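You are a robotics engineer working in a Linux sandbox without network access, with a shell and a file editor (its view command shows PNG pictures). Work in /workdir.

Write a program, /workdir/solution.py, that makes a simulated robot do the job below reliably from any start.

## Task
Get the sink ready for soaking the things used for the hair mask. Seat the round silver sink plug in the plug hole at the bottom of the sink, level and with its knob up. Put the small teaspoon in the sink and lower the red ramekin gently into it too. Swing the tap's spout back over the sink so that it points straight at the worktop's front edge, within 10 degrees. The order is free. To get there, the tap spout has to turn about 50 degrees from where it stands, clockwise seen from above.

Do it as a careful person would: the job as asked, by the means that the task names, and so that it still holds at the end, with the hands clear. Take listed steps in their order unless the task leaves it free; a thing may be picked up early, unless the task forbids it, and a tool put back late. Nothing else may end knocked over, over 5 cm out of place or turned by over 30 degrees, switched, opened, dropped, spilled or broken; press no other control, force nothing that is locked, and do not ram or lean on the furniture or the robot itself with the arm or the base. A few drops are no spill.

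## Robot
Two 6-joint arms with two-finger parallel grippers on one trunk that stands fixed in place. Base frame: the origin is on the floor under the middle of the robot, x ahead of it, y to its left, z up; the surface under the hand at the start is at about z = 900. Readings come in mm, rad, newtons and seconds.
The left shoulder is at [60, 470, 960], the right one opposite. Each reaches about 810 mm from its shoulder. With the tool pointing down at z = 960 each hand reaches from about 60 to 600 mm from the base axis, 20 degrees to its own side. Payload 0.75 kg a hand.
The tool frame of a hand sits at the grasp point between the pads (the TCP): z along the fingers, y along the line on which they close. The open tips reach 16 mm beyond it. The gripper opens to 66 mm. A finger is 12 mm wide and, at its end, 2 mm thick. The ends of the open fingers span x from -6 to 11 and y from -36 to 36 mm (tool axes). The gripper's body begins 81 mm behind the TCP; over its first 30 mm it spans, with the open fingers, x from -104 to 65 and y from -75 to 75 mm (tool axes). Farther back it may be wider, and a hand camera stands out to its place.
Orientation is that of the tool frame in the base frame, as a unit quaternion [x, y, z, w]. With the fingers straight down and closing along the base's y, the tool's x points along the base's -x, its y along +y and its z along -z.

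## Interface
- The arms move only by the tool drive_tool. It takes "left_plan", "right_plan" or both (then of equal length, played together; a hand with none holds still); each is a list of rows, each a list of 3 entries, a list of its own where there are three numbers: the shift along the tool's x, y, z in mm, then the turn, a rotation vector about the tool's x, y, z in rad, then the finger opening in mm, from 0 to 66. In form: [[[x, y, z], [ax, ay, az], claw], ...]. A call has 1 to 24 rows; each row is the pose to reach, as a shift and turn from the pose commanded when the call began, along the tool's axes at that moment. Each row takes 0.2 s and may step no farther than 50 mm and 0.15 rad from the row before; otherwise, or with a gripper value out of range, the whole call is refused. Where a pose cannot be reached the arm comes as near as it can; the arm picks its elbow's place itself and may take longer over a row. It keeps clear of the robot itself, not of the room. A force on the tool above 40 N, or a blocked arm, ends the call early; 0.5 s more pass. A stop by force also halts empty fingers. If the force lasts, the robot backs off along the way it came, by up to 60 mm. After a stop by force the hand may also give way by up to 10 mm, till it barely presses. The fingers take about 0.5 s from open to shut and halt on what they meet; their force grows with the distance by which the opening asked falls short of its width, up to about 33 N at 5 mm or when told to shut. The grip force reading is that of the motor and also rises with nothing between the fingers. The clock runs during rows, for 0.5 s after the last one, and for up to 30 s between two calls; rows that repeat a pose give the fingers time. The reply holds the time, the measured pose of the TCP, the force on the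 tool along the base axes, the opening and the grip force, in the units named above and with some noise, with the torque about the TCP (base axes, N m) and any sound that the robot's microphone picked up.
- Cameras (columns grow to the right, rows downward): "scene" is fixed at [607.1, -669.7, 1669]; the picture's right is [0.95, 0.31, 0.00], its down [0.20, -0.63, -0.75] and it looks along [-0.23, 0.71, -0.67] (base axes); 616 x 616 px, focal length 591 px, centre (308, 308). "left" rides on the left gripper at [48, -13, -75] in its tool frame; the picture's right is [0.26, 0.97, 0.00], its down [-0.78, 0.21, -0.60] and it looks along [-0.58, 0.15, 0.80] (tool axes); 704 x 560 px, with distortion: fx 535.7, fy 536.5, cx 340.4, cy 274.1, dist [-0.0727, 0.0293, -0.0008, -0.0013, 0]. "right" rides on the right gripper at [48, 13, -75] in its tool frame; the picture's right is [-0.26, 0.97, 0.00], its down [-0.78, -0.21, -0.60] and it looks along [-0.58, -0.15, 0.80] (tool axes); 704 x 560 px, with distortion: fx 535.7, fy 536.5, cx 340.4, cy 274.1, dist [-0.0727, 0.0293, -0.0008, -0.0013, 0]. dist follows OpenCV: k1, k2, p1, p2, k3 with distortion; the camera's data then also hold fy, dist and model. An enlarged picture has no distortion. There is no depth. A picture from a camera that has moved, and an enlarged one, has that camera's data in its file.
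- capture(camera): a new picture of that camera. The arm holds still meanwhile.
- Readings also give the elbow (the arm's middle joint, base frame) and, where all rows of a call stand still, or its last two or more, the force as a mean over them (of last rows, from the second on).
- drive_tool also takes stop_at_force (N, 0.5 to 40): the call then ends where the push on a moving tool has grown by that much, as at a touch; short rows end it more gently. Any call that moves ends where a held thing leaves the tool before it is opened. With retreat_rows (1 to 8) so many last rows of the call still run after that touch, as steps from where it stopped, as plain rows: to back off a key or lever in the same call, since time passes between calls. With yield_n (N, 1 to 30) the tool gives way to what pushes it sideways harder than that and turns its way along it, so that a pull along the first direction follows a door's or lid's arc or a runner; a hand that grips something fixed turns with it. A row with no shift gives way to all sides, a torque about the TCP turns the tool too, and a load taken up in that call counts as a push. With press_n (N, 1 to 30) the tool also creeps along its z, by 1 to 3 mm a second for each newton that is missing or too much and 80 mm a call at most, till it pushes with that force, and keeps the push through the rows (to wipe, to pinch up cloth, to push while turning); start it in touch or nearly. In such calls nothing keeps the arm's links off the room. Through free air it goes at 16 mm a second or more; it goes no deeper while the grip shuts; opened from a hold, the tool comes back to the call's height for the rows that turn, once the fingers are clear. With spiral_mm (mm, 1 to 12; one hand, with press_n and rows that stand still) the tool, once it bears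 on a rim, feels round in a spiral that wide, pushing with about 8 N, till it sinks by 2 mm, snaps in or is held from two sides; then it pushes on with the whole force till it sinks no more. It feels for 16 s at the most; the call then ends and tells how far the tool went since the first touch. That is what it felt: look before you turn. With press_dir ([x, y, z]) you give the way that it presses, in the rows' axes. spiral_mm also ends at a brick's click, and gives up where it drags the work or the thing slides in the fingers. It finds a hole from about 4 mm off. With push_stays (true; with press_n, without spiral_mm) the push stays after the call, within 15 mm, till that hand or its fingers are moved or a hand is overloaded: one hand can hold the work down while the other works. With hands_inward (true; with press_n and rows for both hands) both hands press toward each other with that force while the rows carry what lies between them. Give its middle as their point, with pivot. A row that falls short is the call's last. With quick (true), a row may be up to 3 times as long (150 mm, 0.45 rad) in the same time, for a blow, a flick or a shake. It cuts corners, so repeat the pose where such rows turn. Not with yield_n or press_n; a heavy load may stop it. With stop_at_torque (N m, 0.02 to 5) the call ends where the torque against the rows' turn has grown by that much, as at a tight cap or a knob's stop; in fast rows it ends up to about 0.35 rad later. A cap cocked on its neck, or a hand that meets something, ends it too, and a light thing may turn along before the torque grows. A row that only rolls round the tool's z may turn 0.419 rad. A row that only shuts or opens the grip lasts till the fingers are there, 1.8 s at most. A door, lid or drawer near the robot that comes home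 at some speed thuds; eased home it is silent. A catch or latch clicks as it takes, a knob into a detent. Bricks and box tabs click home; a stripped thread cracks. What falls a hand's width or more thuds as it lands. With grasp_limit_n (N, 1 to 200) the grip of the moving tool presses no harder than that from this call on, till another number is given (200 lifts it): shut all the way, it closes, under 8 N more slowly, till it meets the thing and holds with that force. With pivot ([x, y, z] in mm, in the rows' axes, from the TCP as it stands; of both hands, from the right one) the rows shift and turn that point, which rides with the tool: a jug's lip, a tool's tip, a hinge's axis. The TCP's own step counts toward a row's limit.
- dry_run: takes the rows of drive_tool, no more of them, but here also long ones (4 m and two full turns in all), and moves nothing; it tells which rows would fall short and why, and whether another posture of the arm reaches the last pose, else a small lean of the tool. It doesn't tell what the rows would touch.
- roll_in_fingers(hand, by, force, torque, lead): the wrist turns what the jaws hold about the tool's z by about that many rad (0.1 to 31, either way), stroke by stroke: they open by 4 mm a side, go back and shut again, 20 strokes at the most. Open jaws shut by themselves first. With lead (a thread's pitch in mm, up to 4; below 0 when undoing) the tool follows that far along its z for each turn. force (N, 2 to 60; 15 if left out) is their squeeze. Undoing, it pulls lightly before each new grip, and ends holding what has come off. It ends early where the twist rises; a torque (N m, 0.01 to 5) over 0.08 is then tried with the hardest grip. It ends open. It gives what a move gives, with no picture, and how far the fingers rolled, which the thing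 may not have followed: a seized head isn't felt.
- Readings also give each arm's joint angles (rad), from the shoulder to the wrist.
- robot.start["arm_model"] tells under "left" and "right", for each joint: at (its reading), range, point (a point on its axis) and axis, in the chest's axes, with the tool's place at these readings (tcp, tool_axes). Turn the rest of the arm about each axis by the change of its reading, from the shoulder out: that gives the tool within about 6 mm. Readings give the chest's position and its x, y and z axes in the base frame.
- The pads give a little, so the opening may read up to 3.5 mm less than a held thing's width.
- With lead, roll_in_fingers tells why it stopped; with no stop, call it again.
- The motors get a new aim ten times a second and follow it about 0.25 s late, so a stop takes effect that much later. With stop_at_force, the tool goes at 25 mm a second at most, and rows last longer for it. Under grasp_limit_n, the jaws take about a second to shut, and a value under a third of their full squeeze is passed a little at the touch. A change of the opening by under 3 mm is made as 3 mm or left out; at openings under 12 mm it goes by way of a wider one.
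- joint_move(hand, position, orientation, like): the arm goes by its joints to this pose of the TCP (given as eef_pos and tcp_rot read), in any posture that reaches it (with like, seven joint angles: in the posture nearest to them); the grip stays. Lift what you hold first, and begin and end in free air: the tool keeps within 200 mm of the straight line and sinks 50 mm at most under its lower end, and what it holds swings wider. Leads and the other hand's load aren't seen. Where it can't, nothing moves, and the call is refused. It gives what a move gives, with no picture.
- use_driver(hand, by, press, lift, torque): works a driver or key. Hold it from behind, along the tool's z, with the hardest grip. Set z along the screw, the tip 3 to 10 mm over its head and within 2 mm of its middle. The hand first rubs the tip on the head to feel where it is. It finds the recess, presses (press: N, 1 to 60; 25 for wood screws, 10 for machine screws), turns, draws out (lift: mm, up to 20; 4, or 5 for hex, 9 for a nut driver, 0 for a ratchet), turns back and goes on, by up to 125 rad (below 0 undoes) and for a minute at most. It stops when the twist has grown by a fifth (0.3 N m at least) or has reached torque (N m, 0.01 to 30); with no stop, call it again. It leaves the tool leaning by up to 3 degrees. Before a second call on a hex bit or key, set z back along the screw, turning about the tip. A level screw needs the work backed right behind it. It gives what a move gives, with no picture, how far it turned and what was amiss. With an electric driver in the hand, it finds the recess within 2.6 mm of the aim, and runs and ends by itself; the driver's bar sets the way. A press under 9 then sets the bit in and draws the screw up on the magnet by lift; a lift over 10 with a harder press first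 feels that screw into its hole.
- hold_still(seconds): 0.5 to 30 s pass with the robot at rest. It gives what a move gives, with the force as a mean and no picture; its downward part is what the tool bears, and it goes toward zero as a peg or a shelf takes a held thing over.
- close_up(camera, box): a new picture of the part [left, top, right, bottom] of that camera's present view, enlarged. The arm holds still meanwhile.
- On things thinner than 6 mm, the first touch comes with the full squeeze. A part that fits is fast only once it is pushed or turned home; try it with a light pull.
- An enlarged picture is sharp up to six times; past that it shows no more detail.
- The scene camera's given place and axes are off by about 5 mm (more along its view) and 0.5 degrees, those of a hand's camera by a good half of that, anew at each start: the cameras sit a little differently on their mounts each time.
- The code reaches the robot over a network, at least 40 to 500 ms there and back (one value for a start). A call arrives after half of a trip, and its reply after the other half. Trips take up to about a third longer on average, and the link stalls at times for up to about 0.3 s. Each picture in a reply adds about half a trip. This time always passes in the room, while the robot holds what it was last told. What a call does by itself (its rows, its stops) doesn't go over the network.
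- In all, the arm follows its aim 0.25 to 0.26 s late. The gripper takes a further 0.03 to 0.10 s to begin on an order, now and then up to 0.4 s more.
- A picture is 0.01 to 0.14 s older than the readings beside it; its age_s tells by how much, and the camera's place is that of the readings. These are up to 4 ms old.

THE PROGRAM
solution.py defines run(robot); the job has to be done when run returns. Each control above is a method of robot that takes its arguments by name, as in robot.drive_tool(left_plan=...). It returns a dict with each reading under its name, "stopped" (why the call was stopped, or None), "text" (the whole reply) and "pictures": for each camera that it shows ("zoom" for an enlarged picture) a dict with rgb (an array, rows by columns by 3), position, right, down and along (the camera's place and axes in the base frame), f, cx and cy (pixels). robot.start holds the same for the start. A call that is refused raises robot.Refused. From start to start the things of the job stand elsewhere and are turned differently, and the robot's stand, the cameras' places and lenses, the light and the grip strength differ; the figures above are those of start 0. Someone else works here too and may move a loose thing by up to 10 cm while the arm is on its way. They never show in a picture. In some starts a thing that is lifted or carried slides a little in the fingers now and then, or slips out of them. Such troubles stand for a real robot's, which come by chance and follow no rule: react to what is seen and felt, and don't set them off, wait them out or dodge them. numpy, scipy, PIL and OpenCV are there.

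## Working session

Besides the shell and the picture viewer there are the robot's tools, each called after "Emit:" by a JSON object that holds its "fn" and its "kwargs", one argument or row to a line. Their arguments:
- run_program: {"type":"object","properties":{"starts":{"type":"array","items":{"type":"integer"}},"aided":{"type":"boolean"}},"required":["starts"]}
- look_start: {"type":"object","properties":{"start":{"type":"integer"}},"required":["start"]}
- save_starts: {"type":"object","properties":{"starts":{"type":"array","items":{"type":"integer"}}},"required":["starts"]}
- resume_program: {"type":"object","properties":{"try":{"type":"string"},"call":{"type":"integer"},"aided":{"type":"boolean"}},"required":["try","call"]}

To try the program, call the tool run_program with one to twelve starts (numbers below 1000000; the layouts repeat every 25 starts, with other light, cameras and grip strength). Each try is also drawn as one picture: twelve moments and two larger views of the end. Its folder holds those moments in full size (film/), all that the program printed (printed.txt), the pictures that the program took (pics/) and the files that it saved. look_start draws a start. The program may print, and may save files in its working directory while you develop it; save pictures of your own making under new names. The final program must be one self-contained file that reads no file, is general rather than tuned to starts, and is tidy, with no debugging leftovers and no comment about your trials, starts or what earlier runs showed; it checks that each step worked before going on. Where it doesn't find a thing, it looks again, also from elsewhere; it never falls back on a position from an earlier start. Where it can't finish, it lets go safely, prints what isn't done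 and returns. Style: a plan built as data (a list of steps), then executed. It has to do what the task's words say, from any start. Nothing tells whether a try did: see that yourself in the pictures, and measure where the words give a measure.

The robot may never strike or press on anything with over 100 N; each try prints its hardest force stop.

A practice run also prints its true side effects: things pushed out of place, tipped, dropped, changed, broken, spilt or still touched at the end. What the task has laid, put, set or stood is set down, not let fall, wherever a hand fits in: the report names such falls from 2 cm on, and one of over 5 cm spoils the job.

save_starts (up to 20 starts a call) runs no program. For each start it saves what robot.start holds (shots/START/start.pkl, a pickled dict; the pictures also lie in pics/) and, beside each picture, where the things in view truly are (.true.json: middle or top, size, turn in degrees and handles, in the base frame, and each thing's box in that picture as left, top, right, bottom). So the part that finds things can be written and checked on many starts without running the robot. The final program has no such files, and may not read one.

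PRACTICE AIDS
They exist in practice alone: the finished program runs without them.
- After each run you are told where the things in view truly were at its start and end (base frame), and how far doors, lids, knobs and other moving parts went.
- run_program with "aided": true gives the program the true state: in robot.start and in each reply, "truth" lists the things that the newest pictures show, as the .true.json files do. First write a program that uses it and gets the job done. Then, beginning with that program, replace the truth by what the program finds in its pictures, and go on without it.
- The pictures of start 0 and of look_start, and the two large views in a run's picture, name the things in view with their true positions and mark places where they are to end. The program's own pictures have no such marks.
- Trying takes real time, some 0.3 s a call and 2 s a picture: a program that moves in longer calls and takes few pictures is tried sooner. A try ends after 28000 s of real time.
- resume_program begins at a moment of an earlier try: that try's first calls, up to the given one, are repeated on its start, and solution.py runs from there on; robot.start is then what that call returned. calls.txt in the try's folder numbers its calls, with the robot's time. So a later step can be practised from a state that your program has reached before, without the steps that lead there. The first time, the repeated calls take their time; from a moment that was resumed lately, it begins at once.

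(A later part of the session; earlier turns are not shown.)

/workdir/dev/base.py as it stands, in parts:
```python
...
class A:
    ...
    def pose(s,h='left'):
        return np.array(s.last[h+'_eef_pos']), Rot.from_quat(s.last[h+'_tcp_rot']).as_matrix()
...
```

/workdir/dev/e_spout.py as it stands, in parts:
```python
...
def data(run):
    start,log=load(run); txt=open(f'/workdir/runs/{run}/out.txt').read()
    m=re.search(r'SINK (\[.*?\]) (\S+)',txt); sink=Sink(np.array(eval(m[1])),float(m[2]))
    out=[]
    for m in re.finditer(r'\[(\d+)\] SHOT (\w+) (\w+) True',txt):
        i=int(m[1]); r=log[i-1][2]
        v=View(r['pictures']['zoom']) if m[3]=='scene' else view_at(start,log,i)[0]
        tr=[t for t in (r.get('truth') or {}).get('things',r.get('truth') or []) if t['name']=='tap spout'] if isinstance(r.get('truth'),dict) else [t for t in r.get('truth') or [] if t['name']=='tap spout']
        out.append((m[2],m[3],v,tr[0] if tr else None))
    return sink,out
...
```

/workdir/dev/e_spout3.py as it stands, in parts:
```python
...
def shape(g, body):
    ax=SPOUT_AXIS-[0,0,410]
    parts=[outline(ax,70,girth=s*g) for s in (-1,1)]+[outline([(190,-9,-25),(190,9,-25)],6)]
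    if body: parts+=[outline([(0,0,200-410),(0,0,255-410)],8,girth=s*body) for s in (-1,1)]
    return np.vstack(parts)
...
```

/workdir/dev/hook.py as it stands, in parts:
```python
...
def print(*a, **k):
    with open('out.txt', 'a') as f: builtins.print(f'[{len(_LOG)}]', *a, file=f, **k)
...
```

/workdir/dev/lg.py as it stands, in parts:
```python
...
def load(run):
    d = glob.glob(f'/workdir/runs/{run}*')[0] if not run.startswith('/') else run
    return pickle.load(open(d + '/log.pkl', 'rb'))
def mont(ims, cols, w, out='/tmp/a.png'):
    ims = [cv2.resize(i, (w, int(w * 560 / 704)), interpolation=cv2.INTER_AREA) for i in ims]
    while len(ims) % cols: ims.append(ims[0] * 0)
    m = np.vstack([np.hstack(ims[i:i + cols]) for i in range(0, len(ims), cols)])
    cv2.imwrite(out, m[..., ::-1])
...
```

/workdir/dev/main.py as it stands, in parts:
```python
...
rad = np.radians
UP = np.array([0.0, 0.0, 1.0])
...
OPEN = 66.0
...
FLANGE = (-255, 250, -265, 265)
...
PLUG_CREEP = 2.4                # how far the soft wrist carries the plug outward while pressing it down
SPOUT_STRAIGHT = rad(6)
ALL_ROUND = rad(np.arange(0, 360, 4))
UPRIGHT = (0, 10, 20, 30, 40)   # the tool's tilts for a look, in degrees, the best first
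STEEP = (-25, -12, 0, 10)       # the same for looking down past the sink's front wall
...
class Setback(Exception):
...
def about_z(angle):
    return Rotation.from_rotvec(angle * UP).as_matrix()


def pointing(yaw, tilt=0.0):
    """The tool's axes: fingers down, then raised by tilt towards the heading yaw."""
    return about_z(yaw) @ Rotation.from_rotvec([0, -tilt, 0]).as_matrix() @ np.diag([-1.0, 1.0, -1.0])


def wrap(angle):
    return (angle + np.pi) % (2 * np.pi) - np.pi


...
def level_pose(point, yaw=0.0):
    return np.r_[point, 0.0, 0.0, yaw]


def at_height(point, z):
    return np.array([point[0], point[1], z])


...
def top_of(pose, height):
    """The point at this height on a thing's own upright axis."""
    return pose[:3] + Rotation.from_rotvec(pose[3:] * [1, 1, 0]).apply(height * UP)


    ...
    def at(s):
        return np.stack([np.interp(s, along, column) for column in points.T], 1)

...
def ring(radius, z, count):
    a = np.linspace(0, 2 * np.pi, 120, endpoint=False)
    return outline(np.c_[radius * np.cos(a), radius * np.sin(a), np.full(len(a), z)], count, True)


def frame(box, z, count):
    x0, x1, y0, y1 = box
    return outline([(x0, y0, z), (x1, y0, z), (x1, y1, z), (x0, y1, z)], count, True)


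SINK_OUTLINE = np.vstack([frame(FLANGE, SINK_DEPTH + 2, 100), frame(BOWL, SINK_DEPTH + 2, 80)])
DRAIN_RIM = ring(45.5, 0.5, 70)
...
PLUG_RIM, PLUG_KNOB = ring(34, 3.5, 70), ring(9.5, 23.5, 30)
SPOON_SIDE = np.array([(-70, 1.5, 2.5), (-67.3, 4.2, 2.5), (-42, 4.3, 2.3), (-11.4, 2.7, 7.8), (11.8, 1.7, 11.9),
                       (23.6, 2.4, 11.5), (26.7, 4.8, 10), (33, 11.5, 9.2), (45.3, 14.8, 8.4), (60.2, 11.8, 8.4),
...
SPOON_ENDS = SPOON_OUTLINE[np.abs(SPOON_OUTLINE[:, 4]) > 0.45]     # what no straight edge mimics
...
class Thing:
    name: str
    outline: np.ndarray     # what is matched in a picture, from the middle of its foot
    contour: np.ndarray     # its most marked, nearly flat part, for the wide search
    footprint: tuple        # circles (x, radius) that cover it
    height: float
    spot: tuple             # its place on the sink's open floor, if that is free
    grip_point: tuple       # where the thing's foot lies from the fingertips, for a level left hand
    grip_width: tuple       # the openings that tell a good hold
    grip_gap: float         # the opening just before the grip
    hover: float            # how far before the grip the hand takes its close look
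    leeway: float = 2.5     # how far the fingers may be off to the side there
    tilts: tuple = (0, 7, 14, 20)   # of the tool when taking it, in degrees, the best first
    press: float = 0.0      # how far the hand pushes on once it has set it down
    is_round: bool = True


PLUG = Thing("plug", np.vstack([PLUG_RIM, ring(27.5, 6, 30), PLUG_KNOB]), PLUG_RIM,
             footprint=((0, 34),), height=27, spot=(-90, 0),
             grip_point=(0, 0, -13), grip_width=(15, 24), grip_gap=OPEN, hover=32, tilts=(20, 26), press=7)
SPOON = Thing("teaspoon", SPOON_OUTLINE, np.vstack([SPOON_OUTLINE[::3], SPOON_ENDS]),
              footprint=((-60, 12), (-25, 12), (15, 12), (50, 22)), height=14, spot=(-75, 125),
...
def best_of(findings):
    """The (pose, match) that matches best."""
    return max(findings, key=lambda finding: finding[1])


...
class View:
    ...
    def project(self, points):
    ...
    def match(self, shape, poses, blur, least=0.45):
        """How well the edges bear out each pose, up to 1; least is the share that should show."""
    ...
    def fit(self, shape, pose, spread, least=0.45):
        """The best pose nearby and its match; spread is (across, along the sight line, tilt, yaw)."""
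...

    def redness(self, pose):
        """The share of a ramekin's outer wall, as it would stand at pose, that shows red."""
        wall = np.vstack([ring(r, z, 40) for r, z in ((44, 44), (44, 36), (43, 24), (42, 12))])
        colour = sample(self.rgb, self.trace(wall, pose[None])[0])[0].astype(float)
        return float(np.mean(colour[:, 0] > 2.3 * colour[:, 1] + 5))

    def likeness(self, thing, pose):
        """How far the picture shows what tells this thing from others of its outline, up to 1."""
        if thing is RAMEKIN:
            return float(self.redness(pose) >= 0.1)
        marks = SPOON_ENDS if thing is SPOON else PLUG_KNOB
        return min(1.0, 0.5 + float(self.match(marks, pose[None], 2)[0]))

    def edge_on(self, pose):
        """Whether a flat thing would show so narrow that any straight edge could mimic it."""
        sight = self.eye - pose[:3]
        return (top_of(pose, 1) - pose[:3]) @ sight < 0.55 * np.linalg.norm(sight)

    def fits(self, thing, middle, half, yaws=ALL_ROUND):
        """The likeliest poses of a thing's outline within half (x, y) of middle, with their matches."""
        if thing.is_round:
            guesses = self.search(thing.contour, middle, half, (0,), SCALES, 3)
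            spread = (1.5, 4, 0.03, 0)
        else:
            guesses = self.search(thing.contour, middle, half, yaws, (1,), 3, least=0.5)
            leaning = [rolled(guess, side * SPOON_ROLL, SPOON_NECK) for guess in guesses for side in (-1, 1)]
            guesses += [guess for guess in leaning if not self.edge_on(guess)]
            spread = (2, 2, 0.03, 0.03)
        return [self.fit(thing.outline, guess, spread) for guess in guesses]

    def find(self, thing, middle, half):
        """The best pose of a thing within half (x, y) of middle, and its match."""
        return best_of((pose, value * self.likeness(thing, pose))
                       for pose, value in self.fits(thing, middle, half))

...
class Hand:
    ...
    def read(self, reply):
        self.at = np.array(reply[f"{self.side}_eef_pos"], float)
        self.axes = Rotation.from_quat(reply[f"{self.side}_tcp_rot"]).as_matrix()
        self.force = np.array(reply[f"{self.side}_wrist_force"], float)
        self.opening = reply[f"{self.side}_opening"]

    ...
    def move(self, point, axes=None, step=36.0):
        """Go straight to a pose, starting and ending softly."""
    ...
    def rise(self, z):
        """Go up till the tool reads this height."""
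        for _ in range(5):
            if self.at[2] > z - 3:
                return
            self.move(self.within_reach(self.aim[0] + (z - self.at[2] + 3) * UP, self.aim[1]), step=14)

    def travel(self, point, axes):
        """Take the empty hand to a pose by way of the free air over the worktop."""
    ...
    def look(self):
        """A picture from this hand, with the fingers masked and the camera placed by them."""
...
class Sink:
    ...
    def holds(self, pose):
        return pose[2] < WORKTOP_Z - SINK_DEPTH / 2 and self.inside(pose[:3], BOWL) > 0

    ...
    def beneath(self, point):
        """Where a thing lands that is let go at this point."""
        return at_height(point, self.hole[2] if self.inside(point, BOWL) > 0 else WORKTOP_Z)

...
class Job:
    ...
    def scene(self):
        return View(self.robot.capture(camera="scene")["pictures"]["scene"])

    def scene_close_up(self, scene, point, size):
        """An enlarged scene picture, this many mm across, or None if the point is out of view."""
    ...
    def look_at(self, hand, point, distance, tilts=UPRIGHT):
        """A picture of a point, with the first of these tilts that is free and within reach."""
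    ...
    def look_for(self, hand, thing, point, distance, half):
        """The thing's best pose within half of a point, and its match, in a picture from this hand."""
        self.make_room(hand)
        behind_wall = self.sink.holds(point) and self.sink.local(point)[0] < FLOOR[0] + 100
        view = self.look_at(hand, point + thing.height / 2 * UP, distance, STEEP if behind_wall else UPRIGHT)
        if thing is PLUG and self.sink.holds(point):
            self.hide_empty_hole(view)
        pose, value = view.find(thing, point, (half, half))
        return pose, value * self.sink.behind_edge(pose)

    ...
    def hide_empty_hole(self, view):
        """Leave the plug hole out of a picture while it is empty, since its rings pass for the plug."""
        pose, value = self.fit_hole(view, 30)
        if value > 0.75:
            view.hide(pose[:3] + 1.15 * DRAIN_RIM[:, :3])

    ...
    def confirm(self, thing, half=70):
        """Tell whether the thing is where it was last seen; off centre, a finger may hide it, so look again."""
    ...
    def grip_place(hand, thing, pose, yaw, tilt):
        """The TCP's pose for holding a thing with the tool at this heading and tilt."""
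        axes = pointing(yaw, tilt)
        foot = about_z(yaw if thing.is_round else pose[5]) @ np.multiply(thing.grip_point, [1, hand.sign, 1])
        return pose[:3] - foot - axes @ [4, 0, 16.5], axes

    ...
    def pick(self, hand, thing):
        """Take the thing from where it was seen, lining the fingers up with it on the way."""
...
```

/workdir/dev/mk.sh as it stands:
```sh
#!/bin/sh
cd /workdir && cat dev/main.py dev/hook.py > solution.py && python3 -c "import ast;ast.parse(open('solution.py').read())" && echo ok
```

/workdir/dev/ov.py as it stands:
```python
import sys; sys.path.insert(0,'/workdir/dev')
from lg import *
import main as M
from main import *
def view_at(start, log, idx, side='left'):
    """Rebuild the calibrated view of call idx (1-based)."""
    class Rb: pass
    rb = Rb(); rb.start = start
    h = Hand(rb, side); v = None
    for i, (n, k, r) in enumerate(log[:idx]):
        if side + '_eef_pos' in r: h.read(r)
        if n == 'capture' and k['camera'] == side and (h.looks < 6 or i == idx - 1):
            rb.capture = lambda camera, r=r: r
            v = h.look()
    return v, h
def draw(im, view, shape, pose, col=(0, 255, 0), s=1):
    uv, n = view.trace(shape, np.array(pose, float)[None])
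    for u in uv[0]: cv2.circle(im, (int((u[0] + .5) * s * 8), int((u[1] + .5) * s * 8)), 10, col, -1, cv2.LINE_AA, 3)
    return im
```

```bash
cd /workdir && cat > /tmp/z1.py <<'E'
import sys; sys.path.insert(0,'/workdir/dev')
from ov import *
start,log=load('028_start56')
ims=[]
for i in (53,64,67,250):
    v,h=view_at(start,log,i)
    s=3; uv=v.project(np.array([551,208,750.])); im=cv2.resize(v.rgb,None,fx=s,fy=s,interpolation=cv2.INTER_CUBIC); im=(255*(im/255)**.6).astype(np.uint8)
    m=cv2.copyMakeBorder(im,900,900,900,900,0); x,y=(uv*s+900).astype(int); ims.append(np.ascontiguousarray(m[y-280:y+280,x-352:x+352]))
    print(i,v.eye.round())
mont(ims,2,600)
E
python3 /tmp/z1.py; cat /tmp/sl.py | head -30; python3 /tmp/sl.py 2>&1 | cut -c1-200
```

```text
53 [ 392.  186. 1084.]
64 [ 436.  238. 1033.]
67 [ 470.  313. 1070.]
250 [ 468.  314. 1070.]
import sys,glob,os,re; sys.path.insert(0,'/workdir/dev')
from lg import *
n=0
for r in sorted(glob.glob('/workdir/runs/0*')):
    if int(os.path.basename(r)[:3])<12 or not os.path.exists(r+'/log.pkl'): continue
    start,log=load(r); n+=1
    for i,(nm,k,rep) in enumerate(log):
        if rep.get('stopped') and 'left the tool' in rep['stopped']:
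            side='left' if 'left_plan' in k else 'right'; rows=k[side+'_plan']
            prev=[x[2] for x in log[:i] if side+'_opening' in x[2]][-1]
            print(os.path.basename(r),i+1,side,'op before',prev[side+'_opening'],'grip',prev[side+'_gripper_force'],'rows',len(rows),rep['stopped'][11:17],'move',np.round(rows[-1][0]),'at',np.round(rep[side+'_eef_pos']),rep['text'][rep['text'].find('sound'):][:60] if 'sound' in rep['text'] else '')
print(n)
018_start13 85 left op before 5.3 grip 32.8 rows 16 row 11 move [-157.  175.    1.] at [436. 347. 958.] 
018_start20 168 left op before 5.3 grip 32.9 rows 17 row 11 move [-56. 273.   7.] at [434. 142. 962.] 
019_start13 86 left op before 6.6 grip 0.2 rows 16 row 1  move [-158.  175.    0.] at [280. 397. 953.] 
021_start12 266 left op before 14.4 grip 25.1 rows 1 row 1  move [  2. -12.  -1.] at [ 569.  321. 1132.] 
021_start4 245 left op before 18.7 grip 29.8 rows 4 row 1  move [  6.  16. -11.] at [ 581.  207. 1131.] 
024_start40 82 left op before 6.5 grip 0.1 rows 2 row 1  move [  0.   0. -12.] at [273. 228. 942.] 
024_start43 77 left op before 4.7 grip 28.6 rows 4 row 4  move [ -0.   0. -35.] at [282. 420. 948.] 
025_start41 35 left op before 19.3 grip 25.8 rows 20 row 8  move [-38. 330.  14.] at [370. 192. 979.] 
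025_start41 398 left op before 19.1 grip 25.6 rows 15 row 11 move [-73. 244.  27.] at [526. 263. 980.] 
025_start49 36 left op before 19.6 grip 27.2 rows 20 row 7  move [-32. 338.  12.] at [343. 167. 979.] 
025_start49 113 left op before 4.9 grip 27.1 rows 21 row 6  move [ 94. 203.  -1.] at [319. 291. 960.] 
026_start49 72 left op before 19.7 grip 26.7 rows 16 row 10 move [ 67. 112. -24.] at [526. 256. 809.] 
026_start49 100 left op before 19.6 grip 26.9 rows 5 row 5  move [-45.  65.  16.] at [567. 280. 809.] 
027_start21 33 left op before 19.0 grip 33.0 rows 19 row 12 move [-96. 297.  35.] at [465. 245. 976.] 
027_start9 91 left op before 5.2 grip 33.2 rows 4 row 4  move [ -0.   0. -35.] at [262. 284. 942.] 
028_start56 37 left op before 19.4 grip 28.8 rows 20 row 10 move [-42. 343.  15.] at [403. 200. 978.] 
028_start62 87 left op before 5.3 grip 29.0 rows 13 row 7  move [ -62. -215.    1.] at [382. 448. 958.] 
028_start63 129 left op before 5.1 grip 32.5 rows 15 row 10 move [-18. 191.   0.] at [434. 132. 988.] 
101
```

View /tmp/a.png

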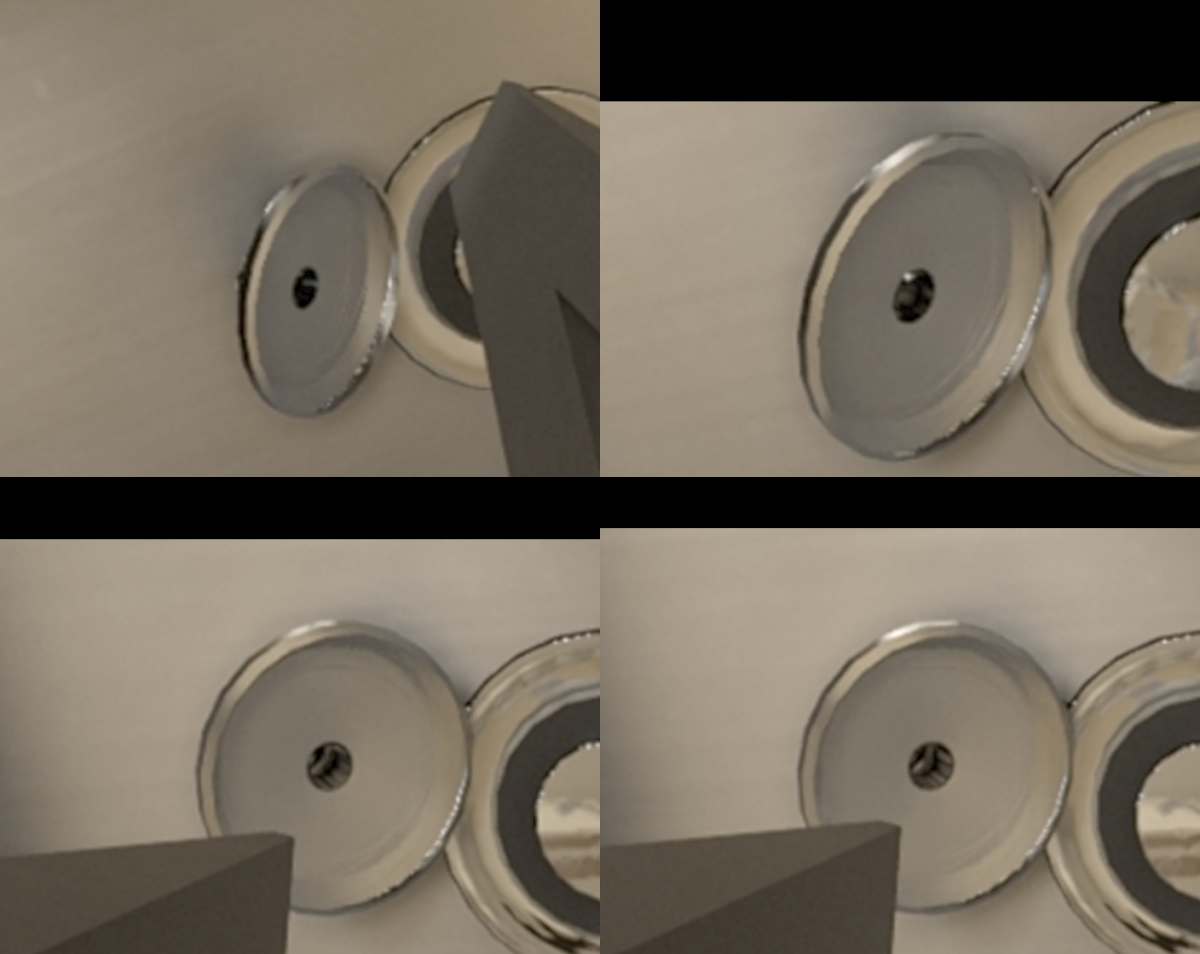

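```bash
cd /workdir
cat > /tmp/z2.py <<'E'
import sys; sys.path.insert(0,'/workdir/dev')
from ov import *
def tilted(shape,t=rad(41.5),h=26):
    R=Rotation.from_rotvec([t,0,0]).as_matrix()
    return np.c_[shape[:,:3]@R.T+h*UP, shape[:,3:6]@R.T, shape[:,6]]
ims=[]
for run,idx,c in (('028_start56',(53,64,67,250),(551,208,733)),('027_start21',(47,51,69),(416,211,733))):
  start,log=load(run)
  for i in idx:
    v,h=view_at(start,log,i)
    sh=tilted(np.vstack([ring(33.5,0,70),ring(29.5,0,40)]))
    P=np.array([level_pose(np.array(c)+[x,y,0],a) for x in range(-24,25,3) for y in range(-24,25,3) for a in rad(np.arange(0,360,15))])
    val=v.match(sh,P,5)
    fs=[v.fit(sh,P[k],(2,4,.04,0.12)) for k in np.argsort(-val)[:30:3]]
    p,f=best_of(fs)
    print(i,p.round(2),round(f,2),'raised az',np.degrees(wrap(p[5]+np.pi/2)).round(), 'other',[(round(np.degrees(wrap(q[5]+np.pi/2))),round(g,2)) for q,g in fs if abs(wrap(q[5]-p[5]))>.6][:2])
    best=sorted(((round(float(v.match(tilted(ring(r,z,40)),p[None],1.2)[0]),2),r,z) for r in np.arange(3,8,.5) for z in np.arange(-10,6,1.)),reverse=True)[:3]
    print('    hole',[(a,float(b),float(c)) for a,b,c in best])
    s=3; uv=v.project(p[:3]+26*UP); im=cv2.resize(v.rgb,None,fx=s,fy=s,interpolation=cv2.INTER_CUBIC); im=(255*(im/255)**.6).astype(np.uint8); draw(im,v,sh,p,s=s)
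    m=cv2.copyMakeBorder(im,900,900,900,900,0); x,y=(uv*s+900).astype(int); ims.append(np.ascontiguousarray(m[y-240:y+240,x-300:x+300]))
mont(ims,4,370)
E
python3 /tmp/z2.py
```

```text
53 [563.18 208.5  735.39   0.02  -0.01   2.93] 0.82 raised az -102.0 other []
    hole [(0.71, 5.0, -7.0), (0.7, 5.5, -7.0), (0.64, 4.5, -7.0)]
64 [561.68 213.3  739.11   0.02  -0.06   2.88] 0.8 raised az -105.0 other []
    hole [(0.62, 5.5, -7.0), (0.62, 5.0, -6.0), (0.61, 5.5, -6.0)]
67 [562.73 216.9  733.15   0.01  -0.02   3.01] 0.82 raised az -98.0 other [(5, 0.8), (18, 0.77)]
    hole [(0.78, 5.5, -6.0), (0.73, 5.5, -5.0), (0.68, 6.0, -6.0)]
250 [564.97 217.96 730.24  -0.     0.     2.89] 0.83 raised az -104.0 other [(14, 0.8), (6, 0.8)]
    hole [(0.85, 6.0, -10.0), (0.83, 5.5, -10.0), (0.77, 6.0, -9.0)]
47 [413.02 210.07 732.04   0.03   0.01   0.63] 0.84 raised az 126.0 other [(-74, 0.81), (-75, 0.81)]
    hole [(0.54, 4.5, -6.0), (0.51, 5.0, -6.0), (0.5, 4.5, -5.0)]
51 [418.51 206.02 727.25  -0.02  -0.     0.56] 0.83 raised az 122.0 other [(-53, 0.8), (-46, 0.81)]
    hole [(0.48, 5.0, -7.0), (0.47, 5.5, -7.0), (0.45, 5.0, -8.0)]
69 [414.34 213.86 728.8    0.04  -0.02   0.65] 0.75 raised az 127.0 other [(91, 0.45)]
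    hole [(0.62, 4.0, -7.0), (0.61, 4.5, -7.0), (0.6, 3.5, -7.0)]
```

View /tmp/a.png

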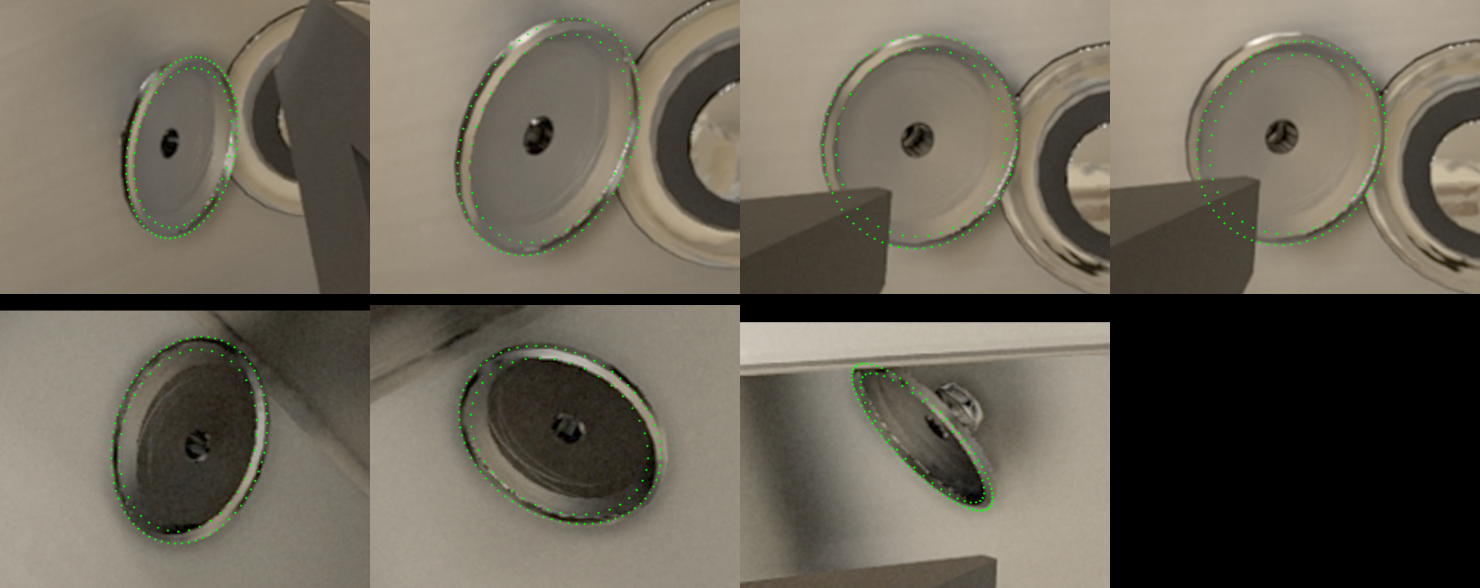

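```bash
cd /workdir && cat > /tmp/z3.py <<'E'
import sys; sys.path.insert(0,'/workdir/dev')
from ov import *
def tilted(shape,t=rad(41.5),h=24):
    R=Rotation.from_rotvec([t,0,0]).as_matrix()
    return np.c_[shape[:,:3]@R.T+h*UP, shape[:,3:6]@R.T, shape[:,6]]
V=[]
for run,idx,c,a in (('028_start56',(53,64,67,250),(562,212,734),2.92),('027_start21',(47,51,69),(415,210,731),.6)):
  start,log=load(run)
  for i in idx:
    v,h=view_at(start,log,i)
    sh=tilted(np.vstack([ring(34,-1,70),ring(5.3,-7,25)]))
    P=np.array([level_pose(np.array(c)+[x,y,0],a) for x in range(-10,11,2) for y in range(-10,11,2)])
    val=v.match(sh,P,3)
    p,f=best_of(v.fit(sh,P[k],(2,4,.03,0.08)) for k in np.argsort(-val)[:9:3]); V.append((v,p)); print(i,p.round(2),round(f,2))
rs=np.arange(24,35.1,1); 
print('   r ',' '.join(f'{r:4.0f}' for r in rs))
for z in np.arange(-9,3.1,1):
    print(f'z{z:3.0f} ',' '.join(f'{np.mean([v.match(tilted(ring(r,z,70)),p[None],1.2)[0] for v,p in V]):4.2f}' for r in rs))
E
python3 /tmp/z3.py
```

```text
53 [564.94 208.08 733.13  -0.03   0.02   2.82] 0.83
64 [562.46 213.55 736.98   0.03  -0.02   2.95] 0.84
67 [563.22 216.64 733.13  -0.01   0.     2.95] 0.92
250 [563.45 217.06 733.28  -0.01  -0.     2.92] 0.92
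47 [412.3  209.17 727.51   0.03   0.02   0.64] 0.82
51 [418.96 206.65 730.    -0.02  -0.     0.59] 0.85
69 [414.11 209.78 725.11  -0.03   0.     0.59] 0.7
   r    24   25   26   27   28   29   30   31   32   33   34   35
z -9  0.24 0.31 0.36 0.40 0.43 0.46 0.43 0.32 0.20 0.15 0.17 0.18
z -8  0.26 0.28 0.33 0.43 0.51 0.48 0.39 0.30 0.24 0.19 0.19 0.21
z -7  0.29 0.27 0.32 0.48 0.55 0.43 0.34 0.31 0.29 0.24 0.21 0.25
z -6  0.28 0.29 0.36 0.51 0.51 0.37 0.31 0.33 0.31 0.30 0.28 0.33
z -5  0.24 0.30 0.39 0.48 0.43 0.34 0.31 0.33 0.34 0.37 0.39 0.39
z -4  0.26 0.30 0.36 0.41 0.37 0.32 0.32 0.32 0.38 0.47 0.51 0.44
z -3  0.29 0.31 0.31 0.31 0.30 0.28 0.32 0.34 0.44 0.57 0.61 0.52
z -2  0.29 0.29 0.26 0.23 0.25 0.25 0.29 0.40 0.51 0.65 0.73 0.61
z -1  0.27 0.25 0.21 0.19 0.22 0.25 0.32 0.47 0.58 0.69 0.81 0.62
z  0  0.22 0.19 0.19 0.19 0.21 0.28 0.38 0.54 0.63 0.70 0.73 0.54
z  1  0.16 0.14 0.17 0.21 0.26 0.32 0.42 0.58 0.66 0.63 0.58 0.46
z  2  0.13 0.13 0.17 0.23 0.30 0.35 0.42 0.59 0.64 0.53 0.47 0.41
z  3  0.12 0.14 0.18 0.24 0.30 0.36 0.42 0.53 0.58 0.49 0.42 0.40
```

```bash
cd /workdir && python3 - <<'E'
import re
p='dev/main.py'; s=open(p).read()
def rep(a,b,n=1):
    global s
    assert s.count(a)==n,(a,s.count(a)); s=s.replace(a,b)
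rep('''SINK_OUTLINE = np.vstack([frame(FLANGE''','''def overturned(shape):
    """An outline of the plug as it lies on its knob and rim, with its raised side towards y."""
    turn = Rotation.from_rotvec([rad(221.5), 0, 0])
    return np.c_[turn.apply(shape[:, :3]) + 26 * UP, turn.apply(shape[:, 3:6]), shape[:, 6]]


SINK_OUTLINE = np.vstack([frame(FLANGE''')
rep('''SPOON_SIDE = np.array([(-70''','''PLUG_BORE = overturned(ring(5.3, 9, 30))    # in the middle of its dished underside
PLUG_UNDERSIDE = np.vstack([overturned(PLUG_RIM), overturned(ring(31.5, 0.5, 30)), PLUG_BORE])
SPOON_SIDE = np.array([(-70''')
rep('''    outline: np.ndarray     # what is matched in a picture, from the middle of its foot
    contour: np.ndarray     # its most marked, nearly flat part, for the wide search
''','''    outline: np.ndarray     # what is matched in a picture, from the middle of its foot
    contour: np.ndarray     # its most marked part, for the wide search
''')
rep('''SPOON = Thing("teaspoon"''','''FALLEN_PLUG = Thing("overturned plug", PLUG_UNDERSIDE, PLUG_UNDERSIDE[::2],
                    footprint=((0, 34),), height=47, spot=(-80, 0),
                    grip_point=(0, -20, -30), grip_width=(3, 22), grip_gap=OPEN, hover=36, leeway=4, is_round=False)
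SPOON = Thing("teaspoon"''')
rep('''    def redness(self, pose):''','''    def sift(self, shape, middle, half, yaws, count):
        """The same for an outline that is not flat, and so has to be traced at every place."""
        step = 5 * np.linalg.norm(middle - self.eye) / self.focal[0]
        shifts = np.array([level_pose([x, y, 0]) for x, y in
                           itertools.product(*(np.arange(-reach, reach, step) for reach in half))])
        found = []
        for yaw in yaws:
            poses = level_pose(middle, yaw) + shifts
            values = self.match(shape, poses, 5, least=0.6)
            found.append((poses[values.argmax()], values.max()))
        return [pose for pose, _ in sorted(found, key=lambda finding: -finding[1])[:count]]

    def redness(self, pose):''')
rep('''        marks = SPOON_ENDS if thing is SPOON else PLUG_KNOB
''','''        marks = {SPOON: SPOON_ENDS, PLUG: PLUG_KNOB, FALLEN_PLUG: PLUG_BORE}[thing]
''')
rep('''            spread = (1.5, 4, 0.03, 0)
        else:
''','''            spread = (1.5, 4, 0.03, 0)
        elif thing is FALLEN_PLUG:
            guesses = self.sift(thing.contour, middle, half, yaws[::3], 8)
            spread = (2, 4, 0.03, 0.1)
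        else:
''')
rep('''        if thing is PLUG and self.sink.holds(point):''','''        if thing in (PLUG, FALLEN_PLUG) and self.sink.holds(point):''')
open(p,'w').write(s)
E
cat > /tmp/z4.py <<'E'
import sys,time; sys.path.insert(0,'/workdir/dev')
from ov import *
for run,rng,hole in (('028_start56',range(51,81),(576.4,272.1,734.1)),('027_start21',range(45,76),None)):
  start,log=load(run)
  if hole is None:
      l=open(f'/workdir/runs/{run}/out.txt').readline(); hole=[float(x) for x in l.split('[')[2].split(']')[0].split()]
  sink=Sink(np.array(hole),0)
  class J: pass
  j=Job.__new__(Job); j.sink=sink
  for i in rng:
    n,k,r=log[i-1]
    if n!='capture' or k['camera']=='scene': continue
    v,h=view_at(start,log,i,k['camera'])
    d=h.axes@[-.5,0,1]; 
    p=v.eye+d*320; pt=sink.beneath(p) if p[2]<850 else at_height(p,900)
    if sink.holds(pt): j.hide_empty_hole(v)
    t=time.time(); pose,val=v.find(FALLEN_PLUG,pt,(110,110))
    print(i,pt.round(),pose.round(2),round(val,2),round(time.time()-t,1))
E
python3 /tmp/z4.py
```

```text
51 [404. 189. 734.] [373.43  79.03 736.44   0.    -0.01   1.69] 0.27 1.8
53 [455. 137. 734.] [564.33 209.76 734.94   0.01  -0.02   2.86] 0.8 2.0
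55 [468. 263. 734.] [487.35 162.38 736.46   0.     0.     4.24] 0.1 2.0
57 [288. 126. 900.] [219.34 115.19 900.9    0.     0.03   1.92] 0.32 1.7
59 [290. 290. 900.] [334.02 182.4  900.08  -0.02   0.09   1.63] 0.43 2.0
61 [464. 388. 734.] [451.05 500.23 737.16  -0.04  -0.01   3.07] 0.29 1.8
64 [617. 134. 734.] [718.39 167.35 731.79  -0.01   0.05   1.52] 0.97 2.1
67 [621. 258. 734.] [717.02 151.08 729.14  -0.01   0.17   1.56] 0.92 2.1
69 [295. -38. 900.] [ 406.03 -141.61  898.71   -0.04   -0.03    0.68] 0.69 2.0
71 [421. -73. 900.] [ 536.83 -156.99  907.71   -0.06    0.01    0.02] 0.83 1.9
73 [295. 458. 900.] [332.32 409.66 898.71  -0.03   0.07   1.57] 0.5 1.5
75 [621. 389. 734.] [717.76 296.68 728.54  -0.02   0.16   1.57] 0.97 2.0
78 [ 427. -199.  900.] [ 485.74 -206.7   899.43   -0.01    0.06    1.86] 0.42 1.9
80 [ 299. -199.  900.] [293.34 -81.59 899.09  -0.18   0.03   2.48] 0.52 2.0
47 [473. 235. 728.] [412.62 207.41 728.1    0.01   0.03   0.58] 0.8 1.8
49 [463. 265. 728.] [410.54 206.84 726.17  -0.01   0.05   0.54] 0.77 1.8
51 [457. 141. 728.] [419.56 205.52 731.23  -0.01   0.01   0.58] 0.85 2.1
53 [613. 269. 728.] [699.7  209.65 725.59  -0.01   0.17   1.47] 0.88 1.8
55 [460. 393. 728.] [352.39 503.82 729.83  -0.    -0.02   4.39] 0.17 2.1
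57 [290. 299. 900.] [389.63 203.97 899.8    0.06   0.01   0.24] 0.3 1.9
60 [619. 136. 728.] [698.15 160.73 726.05   0.03   0.09   1.57] 0.93 2.1
63 [286. 134. 900.] [396.02  46.32 895.49   0.22  -0.02   0.03] 0.42 2.0
65 [616. 393. 728.] [696.45 287.97 723.79   0.01   0.19   1.63] 0.91 2.0
67 [290. 465. 900.] [375.29 375.25 897.94   0.03   0.07   1.25] 0.54 2.1
69 [468. 336. 728.] [407.41 228.41 726.15   0.    -0.03   1.85] 0.37 1.1
71 [426. -62. 900.] [ 534.62 -110.27  898.32   -0.01    0.02    0.05] 0.95 1.6
73 [297. -34. 900.] [314.43 -70.07 898.34   0.06   0.01   0.43] 0.54 2.1
```

```bash
cd /workdir && python3 - <<'E'
p='dev/main.py'; s=open(p).read()
def rep(a,b,n=1):
    global s
    assert s.count(a)==n,(a,s.count(a)); s=s.replace(a,b)
rep('''    turn = Rotation.from_rotvec([rad(221.5), 0, 0])
''','''    turn = Rotation.from_rotvec([np.pi + PLUG_SLANT, 0, 0])
''')
rep('''SPOUT_STRAIGHT = rad(6)
''','''PLUG_SLANT = rad(41.5)          # of its disc, when it lies on its back
SPOUT_STRAIGHT = rad(6)
''')
rep('''        """The same for an outline that is not flat, and so has to be traced at every place."""
''','''        """The same for the overturned plug, which is not flat and so has to be traced at every place."""
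''')
rep('''            values = self.match(shape, poses, 5, least=0.6)
''','''            face = about_z(yaw) @ [0, -np.sin(PLUG_SLANT), np.cos(PLUG_SLANT)]
            values = self.match(shape, poses, 5, least=0.6) * ~self.edge_on(poses[:, :3], face)
''')
rep('''    def edge_on(self, pose):
        """Whether a flat thing would show so narrow that any straight edge could mimic it."""
        sight = self.eye - pose[:3]
        return (top_of(pose, 1) - pose[:3]) @ sight < 0.55 * np.linalg.norm(sight)
''','''    def edge_on(self, points, face):
        """Whether a flat thing that faces this way would show so narrow that any straight edge could mimic it."""
        sight = self.eye - points
        return sight @ face < 0.55 * np.linalg.norm(sight, axis=-1)
''')
rep('''if not self.edge_on(guess)]''','''if not self.edge_on(guess[:3], top_of(guess, 1) - guess[:3])]''')
rep('''STEEP if behind_wall else UPRIGHT)''','''tilts)''')
rep('''        view = self.look_at(hand, point + thing.height / 2 * UP, distance, tilts)''','''        tilts = STEEP if behind_wall or thing is FALLEN_PLUG else UPRIGHT
        view = self.look_at(hand, point + thing.height / 2 * UP, distance, tilts)''')
open(p,'w').write(s)
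E
python3 /tmp/z4.py | awk '{print $1, $(NF-1)}' | tr '\n' ';'; python3 - <<'E'
import pickle
s,l=pickle.load(open('/workdir/runs/028_start56/log.pkl','rb')); print(s.keys()); print(l[39][2].keys())
E
```

```text
51 0.27;53 0.8;55 0.1;57 0.32;59 0.3;61 0.16;64 0.84;67 0.91;69 0.3;71 0.32;73 0.36;75 0.24;78 0.29;80 0.21;47 0.8;49 0.77;51 0.85;53 0.17;55 0.16;57 0.24;60 0.18;63 0.32;65 0.17;67 0.27;69 0.37;71 0.34;73 0.33;dict_keys(['stopped', 'text', 'clock', 'left_eef_pos', 'left_tcp_rot', 'left_wrist_force', 'left_wrist_torque', 'left_opening', 'left_gripper_force', 'left_joint angles', 'left_elbow', 'right_eef_pos', 'right_tcp_rot', 'right_wrist_force', 'right_wrist_torque', 'right_opening', 'right_gripper_force', 'right_joint angles', 'right_elbow', 'chest position', 'chest axes', 'pictures', 'arm_model'])
dict_keys(['stopped', 'text', 'clock', 'left_eef_pos', 'left_tcp_rot', 'left_wrist_force', 'left_mean force', 'left_wrist_torque', 'left_opening', 'left_gripper_force', 'left_joint angles', 'left_elbow', 'right_eef_pos', 'right_tcp_rot', 'right_wrist_force', 'right_mean force', 'right_wrist_torque', 'right_opening', 'right_gripper_force', 'right_joint angles', 'right_elbow', "left joints allow a turn about the tool's z of", 'chest position', 'chest axes', 'pictures'])
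```

```bash
cd /workdir && python3 - <<'E'
p='dev/main.py'; s=open(p).read()
def rep(a,b,n=1):
    global s
    assert s.count(a)==n,(a,s.count(a)); s=s.replace(a,b)
rep('''        foot = about_z(yaw if thing.is_round else pose[5]) @ np.multiply(thing.grip_point, [1, hand.sign, 1])
''','''        turn = about_z(yaw) * [1, hand.sign, 1] if thing.is_round else about_z(pose[5])
        foot = turn @ thing.grip_point
''')
rep('''        return pose[:3] - foot - axes @ [4, 0, 16.5], axes''','''        return pose[:3] - foot - axes @ [4, 0, 16.5], axes''')
open(p,'w').write(s)
import pickle
st,l=pickle.load(open('/workdir/runs/028_start56/log.pkl','rb'))
print({k:st['arm_model'][k]['point'][1] for k in ('left','right')}, st['left_eef_pos'], st['right_eef_pos'])
open('dev/t_res.py','w').write(f'''

def _resumed(robot, hole):
    robot.start = dict(robot.start)
    robot.start.setdefault("arm_model", {{k: {{"point": [0, v]}} for k, v in { {k:list(st['arm_model'][k]['point'][1]) for k in ('left','right')} }.items()}})
    job = Job(robot)
    job.left.home = (np.array([300., 470, 1158]), pointing(0)); job.right.home = (np.array([300., -470, 1158]), pointing(0))
    job.sink = Sink(np.array(hole, float), 0.0)
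    return job
def _snap(job, tag):
    h = job.left
    job.robot.capture(camera="left"); job.scene_close_up(_sc(job), h.at, 220)
    print(tag, h.at.round(1), h.opening, h.force)
_S = []
def _sc(job):
    if not _S: _S.append(job.scene())
    return _S[0]
''')
E
cat > dev/t_f1.py <<'E'
def _run(robot):
    job = _resumed(robot, (576.4, 272.1, 734.1)); h = job.left
    job.seen[FALLEN_PLUG] = level_pose([560, 210, 734])
    h.travel(np.array([400., 260, 1000]), pointing(-0.5))
    for p in ((330, 330, 1050), (300, 400, 1100), (350, 300, 1000)):
        h.move(np.array(p, float)); h.look()
    print(job.confirm(FALLEN_PLUG))
    hold = job.pick(h, FALLEN_PLUG)
    _snap(job, 'gripped')
    h.rise(h.at[2] + 30)
    _snap(job, 'lifted')
E
cat dev/main.py dev/hook.py dev/t_res.py dev/t_f1.py > solution.py; cat runs/028_start56/calls.txt | sed -n 36,43p | cut -c1-150
```

```text
{'left': [60.0, 470.0, 0.0], 'right': [60.0, -470.0, 0.0]} [300.6, 470.2, 1158.0] [300.2, -469.7, 1158.7]
36 51.6 s drive_tool
37 54.9 s drive_tool
38 56.5 s drive_tool
39 58.5 s drive_tool
40 60.7 s drive_tool
41 64.2 s drive_tool
42 64.6 s capture
43 65.1 s close_up
```

Emit:
{"fn": "resume_program", "kwargs": {
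  "try": "028_start56",
  "call": 40
}}

```text
start 56: the program ran to its end; ended at 94 s after 26 calls; force stops 0; side effects: units sink drain1 plug is still touched; picture: runs/029_start56/film.png
truly, at the start (base frame, mm): plug middle [258.0, 144.0, 913.0], turned -83.0 degrees; kitchen sink plug hole top [575.0, 278.0, 730.0], turned -90.0 degrees; teaspoon middle [276.0, 332.0, 907.0], turned -82.0 degrees; sink bowl middle [547.0, 278.0, 742.0], turned -90.0 degrees; ramekin middle [355.0, -57.0, 923.0], turned -25.0 degrees; tap spout middle [730.0, 218.0, 1172.0], turned to 50.0 degrees (shut 0.0, open 60.0); dish brush middle [420.0, 625.0, 920.0], turned 2.0 degrees; ramekin middle [550.0, -375.0, 923.0], turned -90.0 degrees; silicone spatula middle [518.0, -590.0, 906.0], turned -87.0 degrees; kitchen scale tare button middle [523.0, -281.0, 919.0], slid to -0.0 (shut 0.0, open 2.0); egg bowl middle [675.0, -490.0, 934.0], turned -90.0 degrees; egg middle [680.0, -469.0, 927.0], turned 84.0 degrees; egg middle [680.0, -510.0, 928.0], turned -83.0 degrees; sponge middle [650.0, 615.0, 916.0]
truly, at the end (base frame, mm): plug middle [541.0, 195.0, 774.0], turned -1.0 degrees; kitchen sink plug hole top [575.0, 278.0, 730.0], turned -90.0 degrees; teaspoon middle [276.0, 332.0, 907.0], turned -82.0 degrees; sink bowl middle [547.0, 278.0, 742.0], turned -90.0 degrees; ramekin middle [355.0, -57.0, 923.0], turned -25.0 degrees; tap spout middle [730.0, 218.0, 1172.0], turned to 50.0 degrees (shut 0.0, open 60.0); tap lever middle [780.0, 218.0, 972.0], turned to 0.0 degrees (shut 0.0, open 40.0); ramekin middle [550.0, -375.0, 923.0], turned -90.0 degrees; silicone spatula middle [518.0, -590.0, 906.0], turned -87.0 degrees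; kitchen scale tare button middle [523.0, -281.0, 919.0], slid to -0.0 (shut 0.0, open 2.0); sponge middle [650.0, 615.0, 916.0]; kitchen scale middle [605.0, -220.0, 909.0], turned -86.0 degrees; egg bowl middle [675.0, -490.0, 934.0], turned -90.0 degrees; egg middle [680.0, -469.0, 927.0], turned 84.0 degrees; dish brush middle [420.0, 625.0, 920.0], turned 2.0 degrees; egg middle [680.0, -510.0, 928.0], turned -83.0 degrees
truly, parts that move: tap spout turns from 0 (shut) to 60 (open) degrees: 50 at the start, 50 to 50 on the way, 50 at the end; kitchen scale tare button slides from 0 (shut) to 2 (open) mm: -0 at the start, -0 to -0 on the way, -0 at the end; tap lever turns from 0 (shut) to 40 (open) degrees: 0 at the start, 0 to 0 on the way, 0 at the end
```

```bash
cd /workdir && cat runs/029_start56/out.txt | cut -c1-150; cat > /tmp/p.py <<'E'
import sys; sys.path.insert(0,'/workdir/dev')
from lg import *
start,log=load(sys.argv[1]); ims=[]
idx=[i+1 for i,(n,k,r) in enumerate(log) if n in('capture','close_up') and not (n=='capture' and k['camera']=='scene')]
sel=eval('idx'+sys.argv[4]) if len(sys.argv)>4 else idx
for i in sel:
    im=list(log[i-1][2]['pictures'].values())[0]['rgb']; im=np.ascontiguousarray((255*(im/255)**.65).astype(np.uint8))
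    if im.shape[0]==im.shape[1]: im=cv2.copyMakeBorder(cv2.resize(im,(560,560)),0,0,72,72,0)
    cv2.putText(im,str(i),(5,30),0,1,(255,255,0),2); ims.append(im)
mont(ims,int(sys.argv[2]),int(sys.argv[3]))
E
python3 /tmp/p.py 029 3 460 '[-6:]'
```

```text
[10] confirm overturned plug [561.45 215.24 737.58   0.02  -0.06   2.87] 0.85
[10] True
[12] near overturned plug [552.74 214.03 738.65   0.03  -0.01   2.97]
[15] near overturned plug [551.65 211.98 736.44   0.03   0.04   2.96]
[18] gripped overturned plug left 16.8 turn 20 tilt 20
[21] gripped [548.1 191.2 787.6] 16.8 [-7.4  5.2  6.2]
[26] lifted [541.1 196.7 820.9] 5.9 [-0.4  0.9 -9.3]
[26] cpu 4
```

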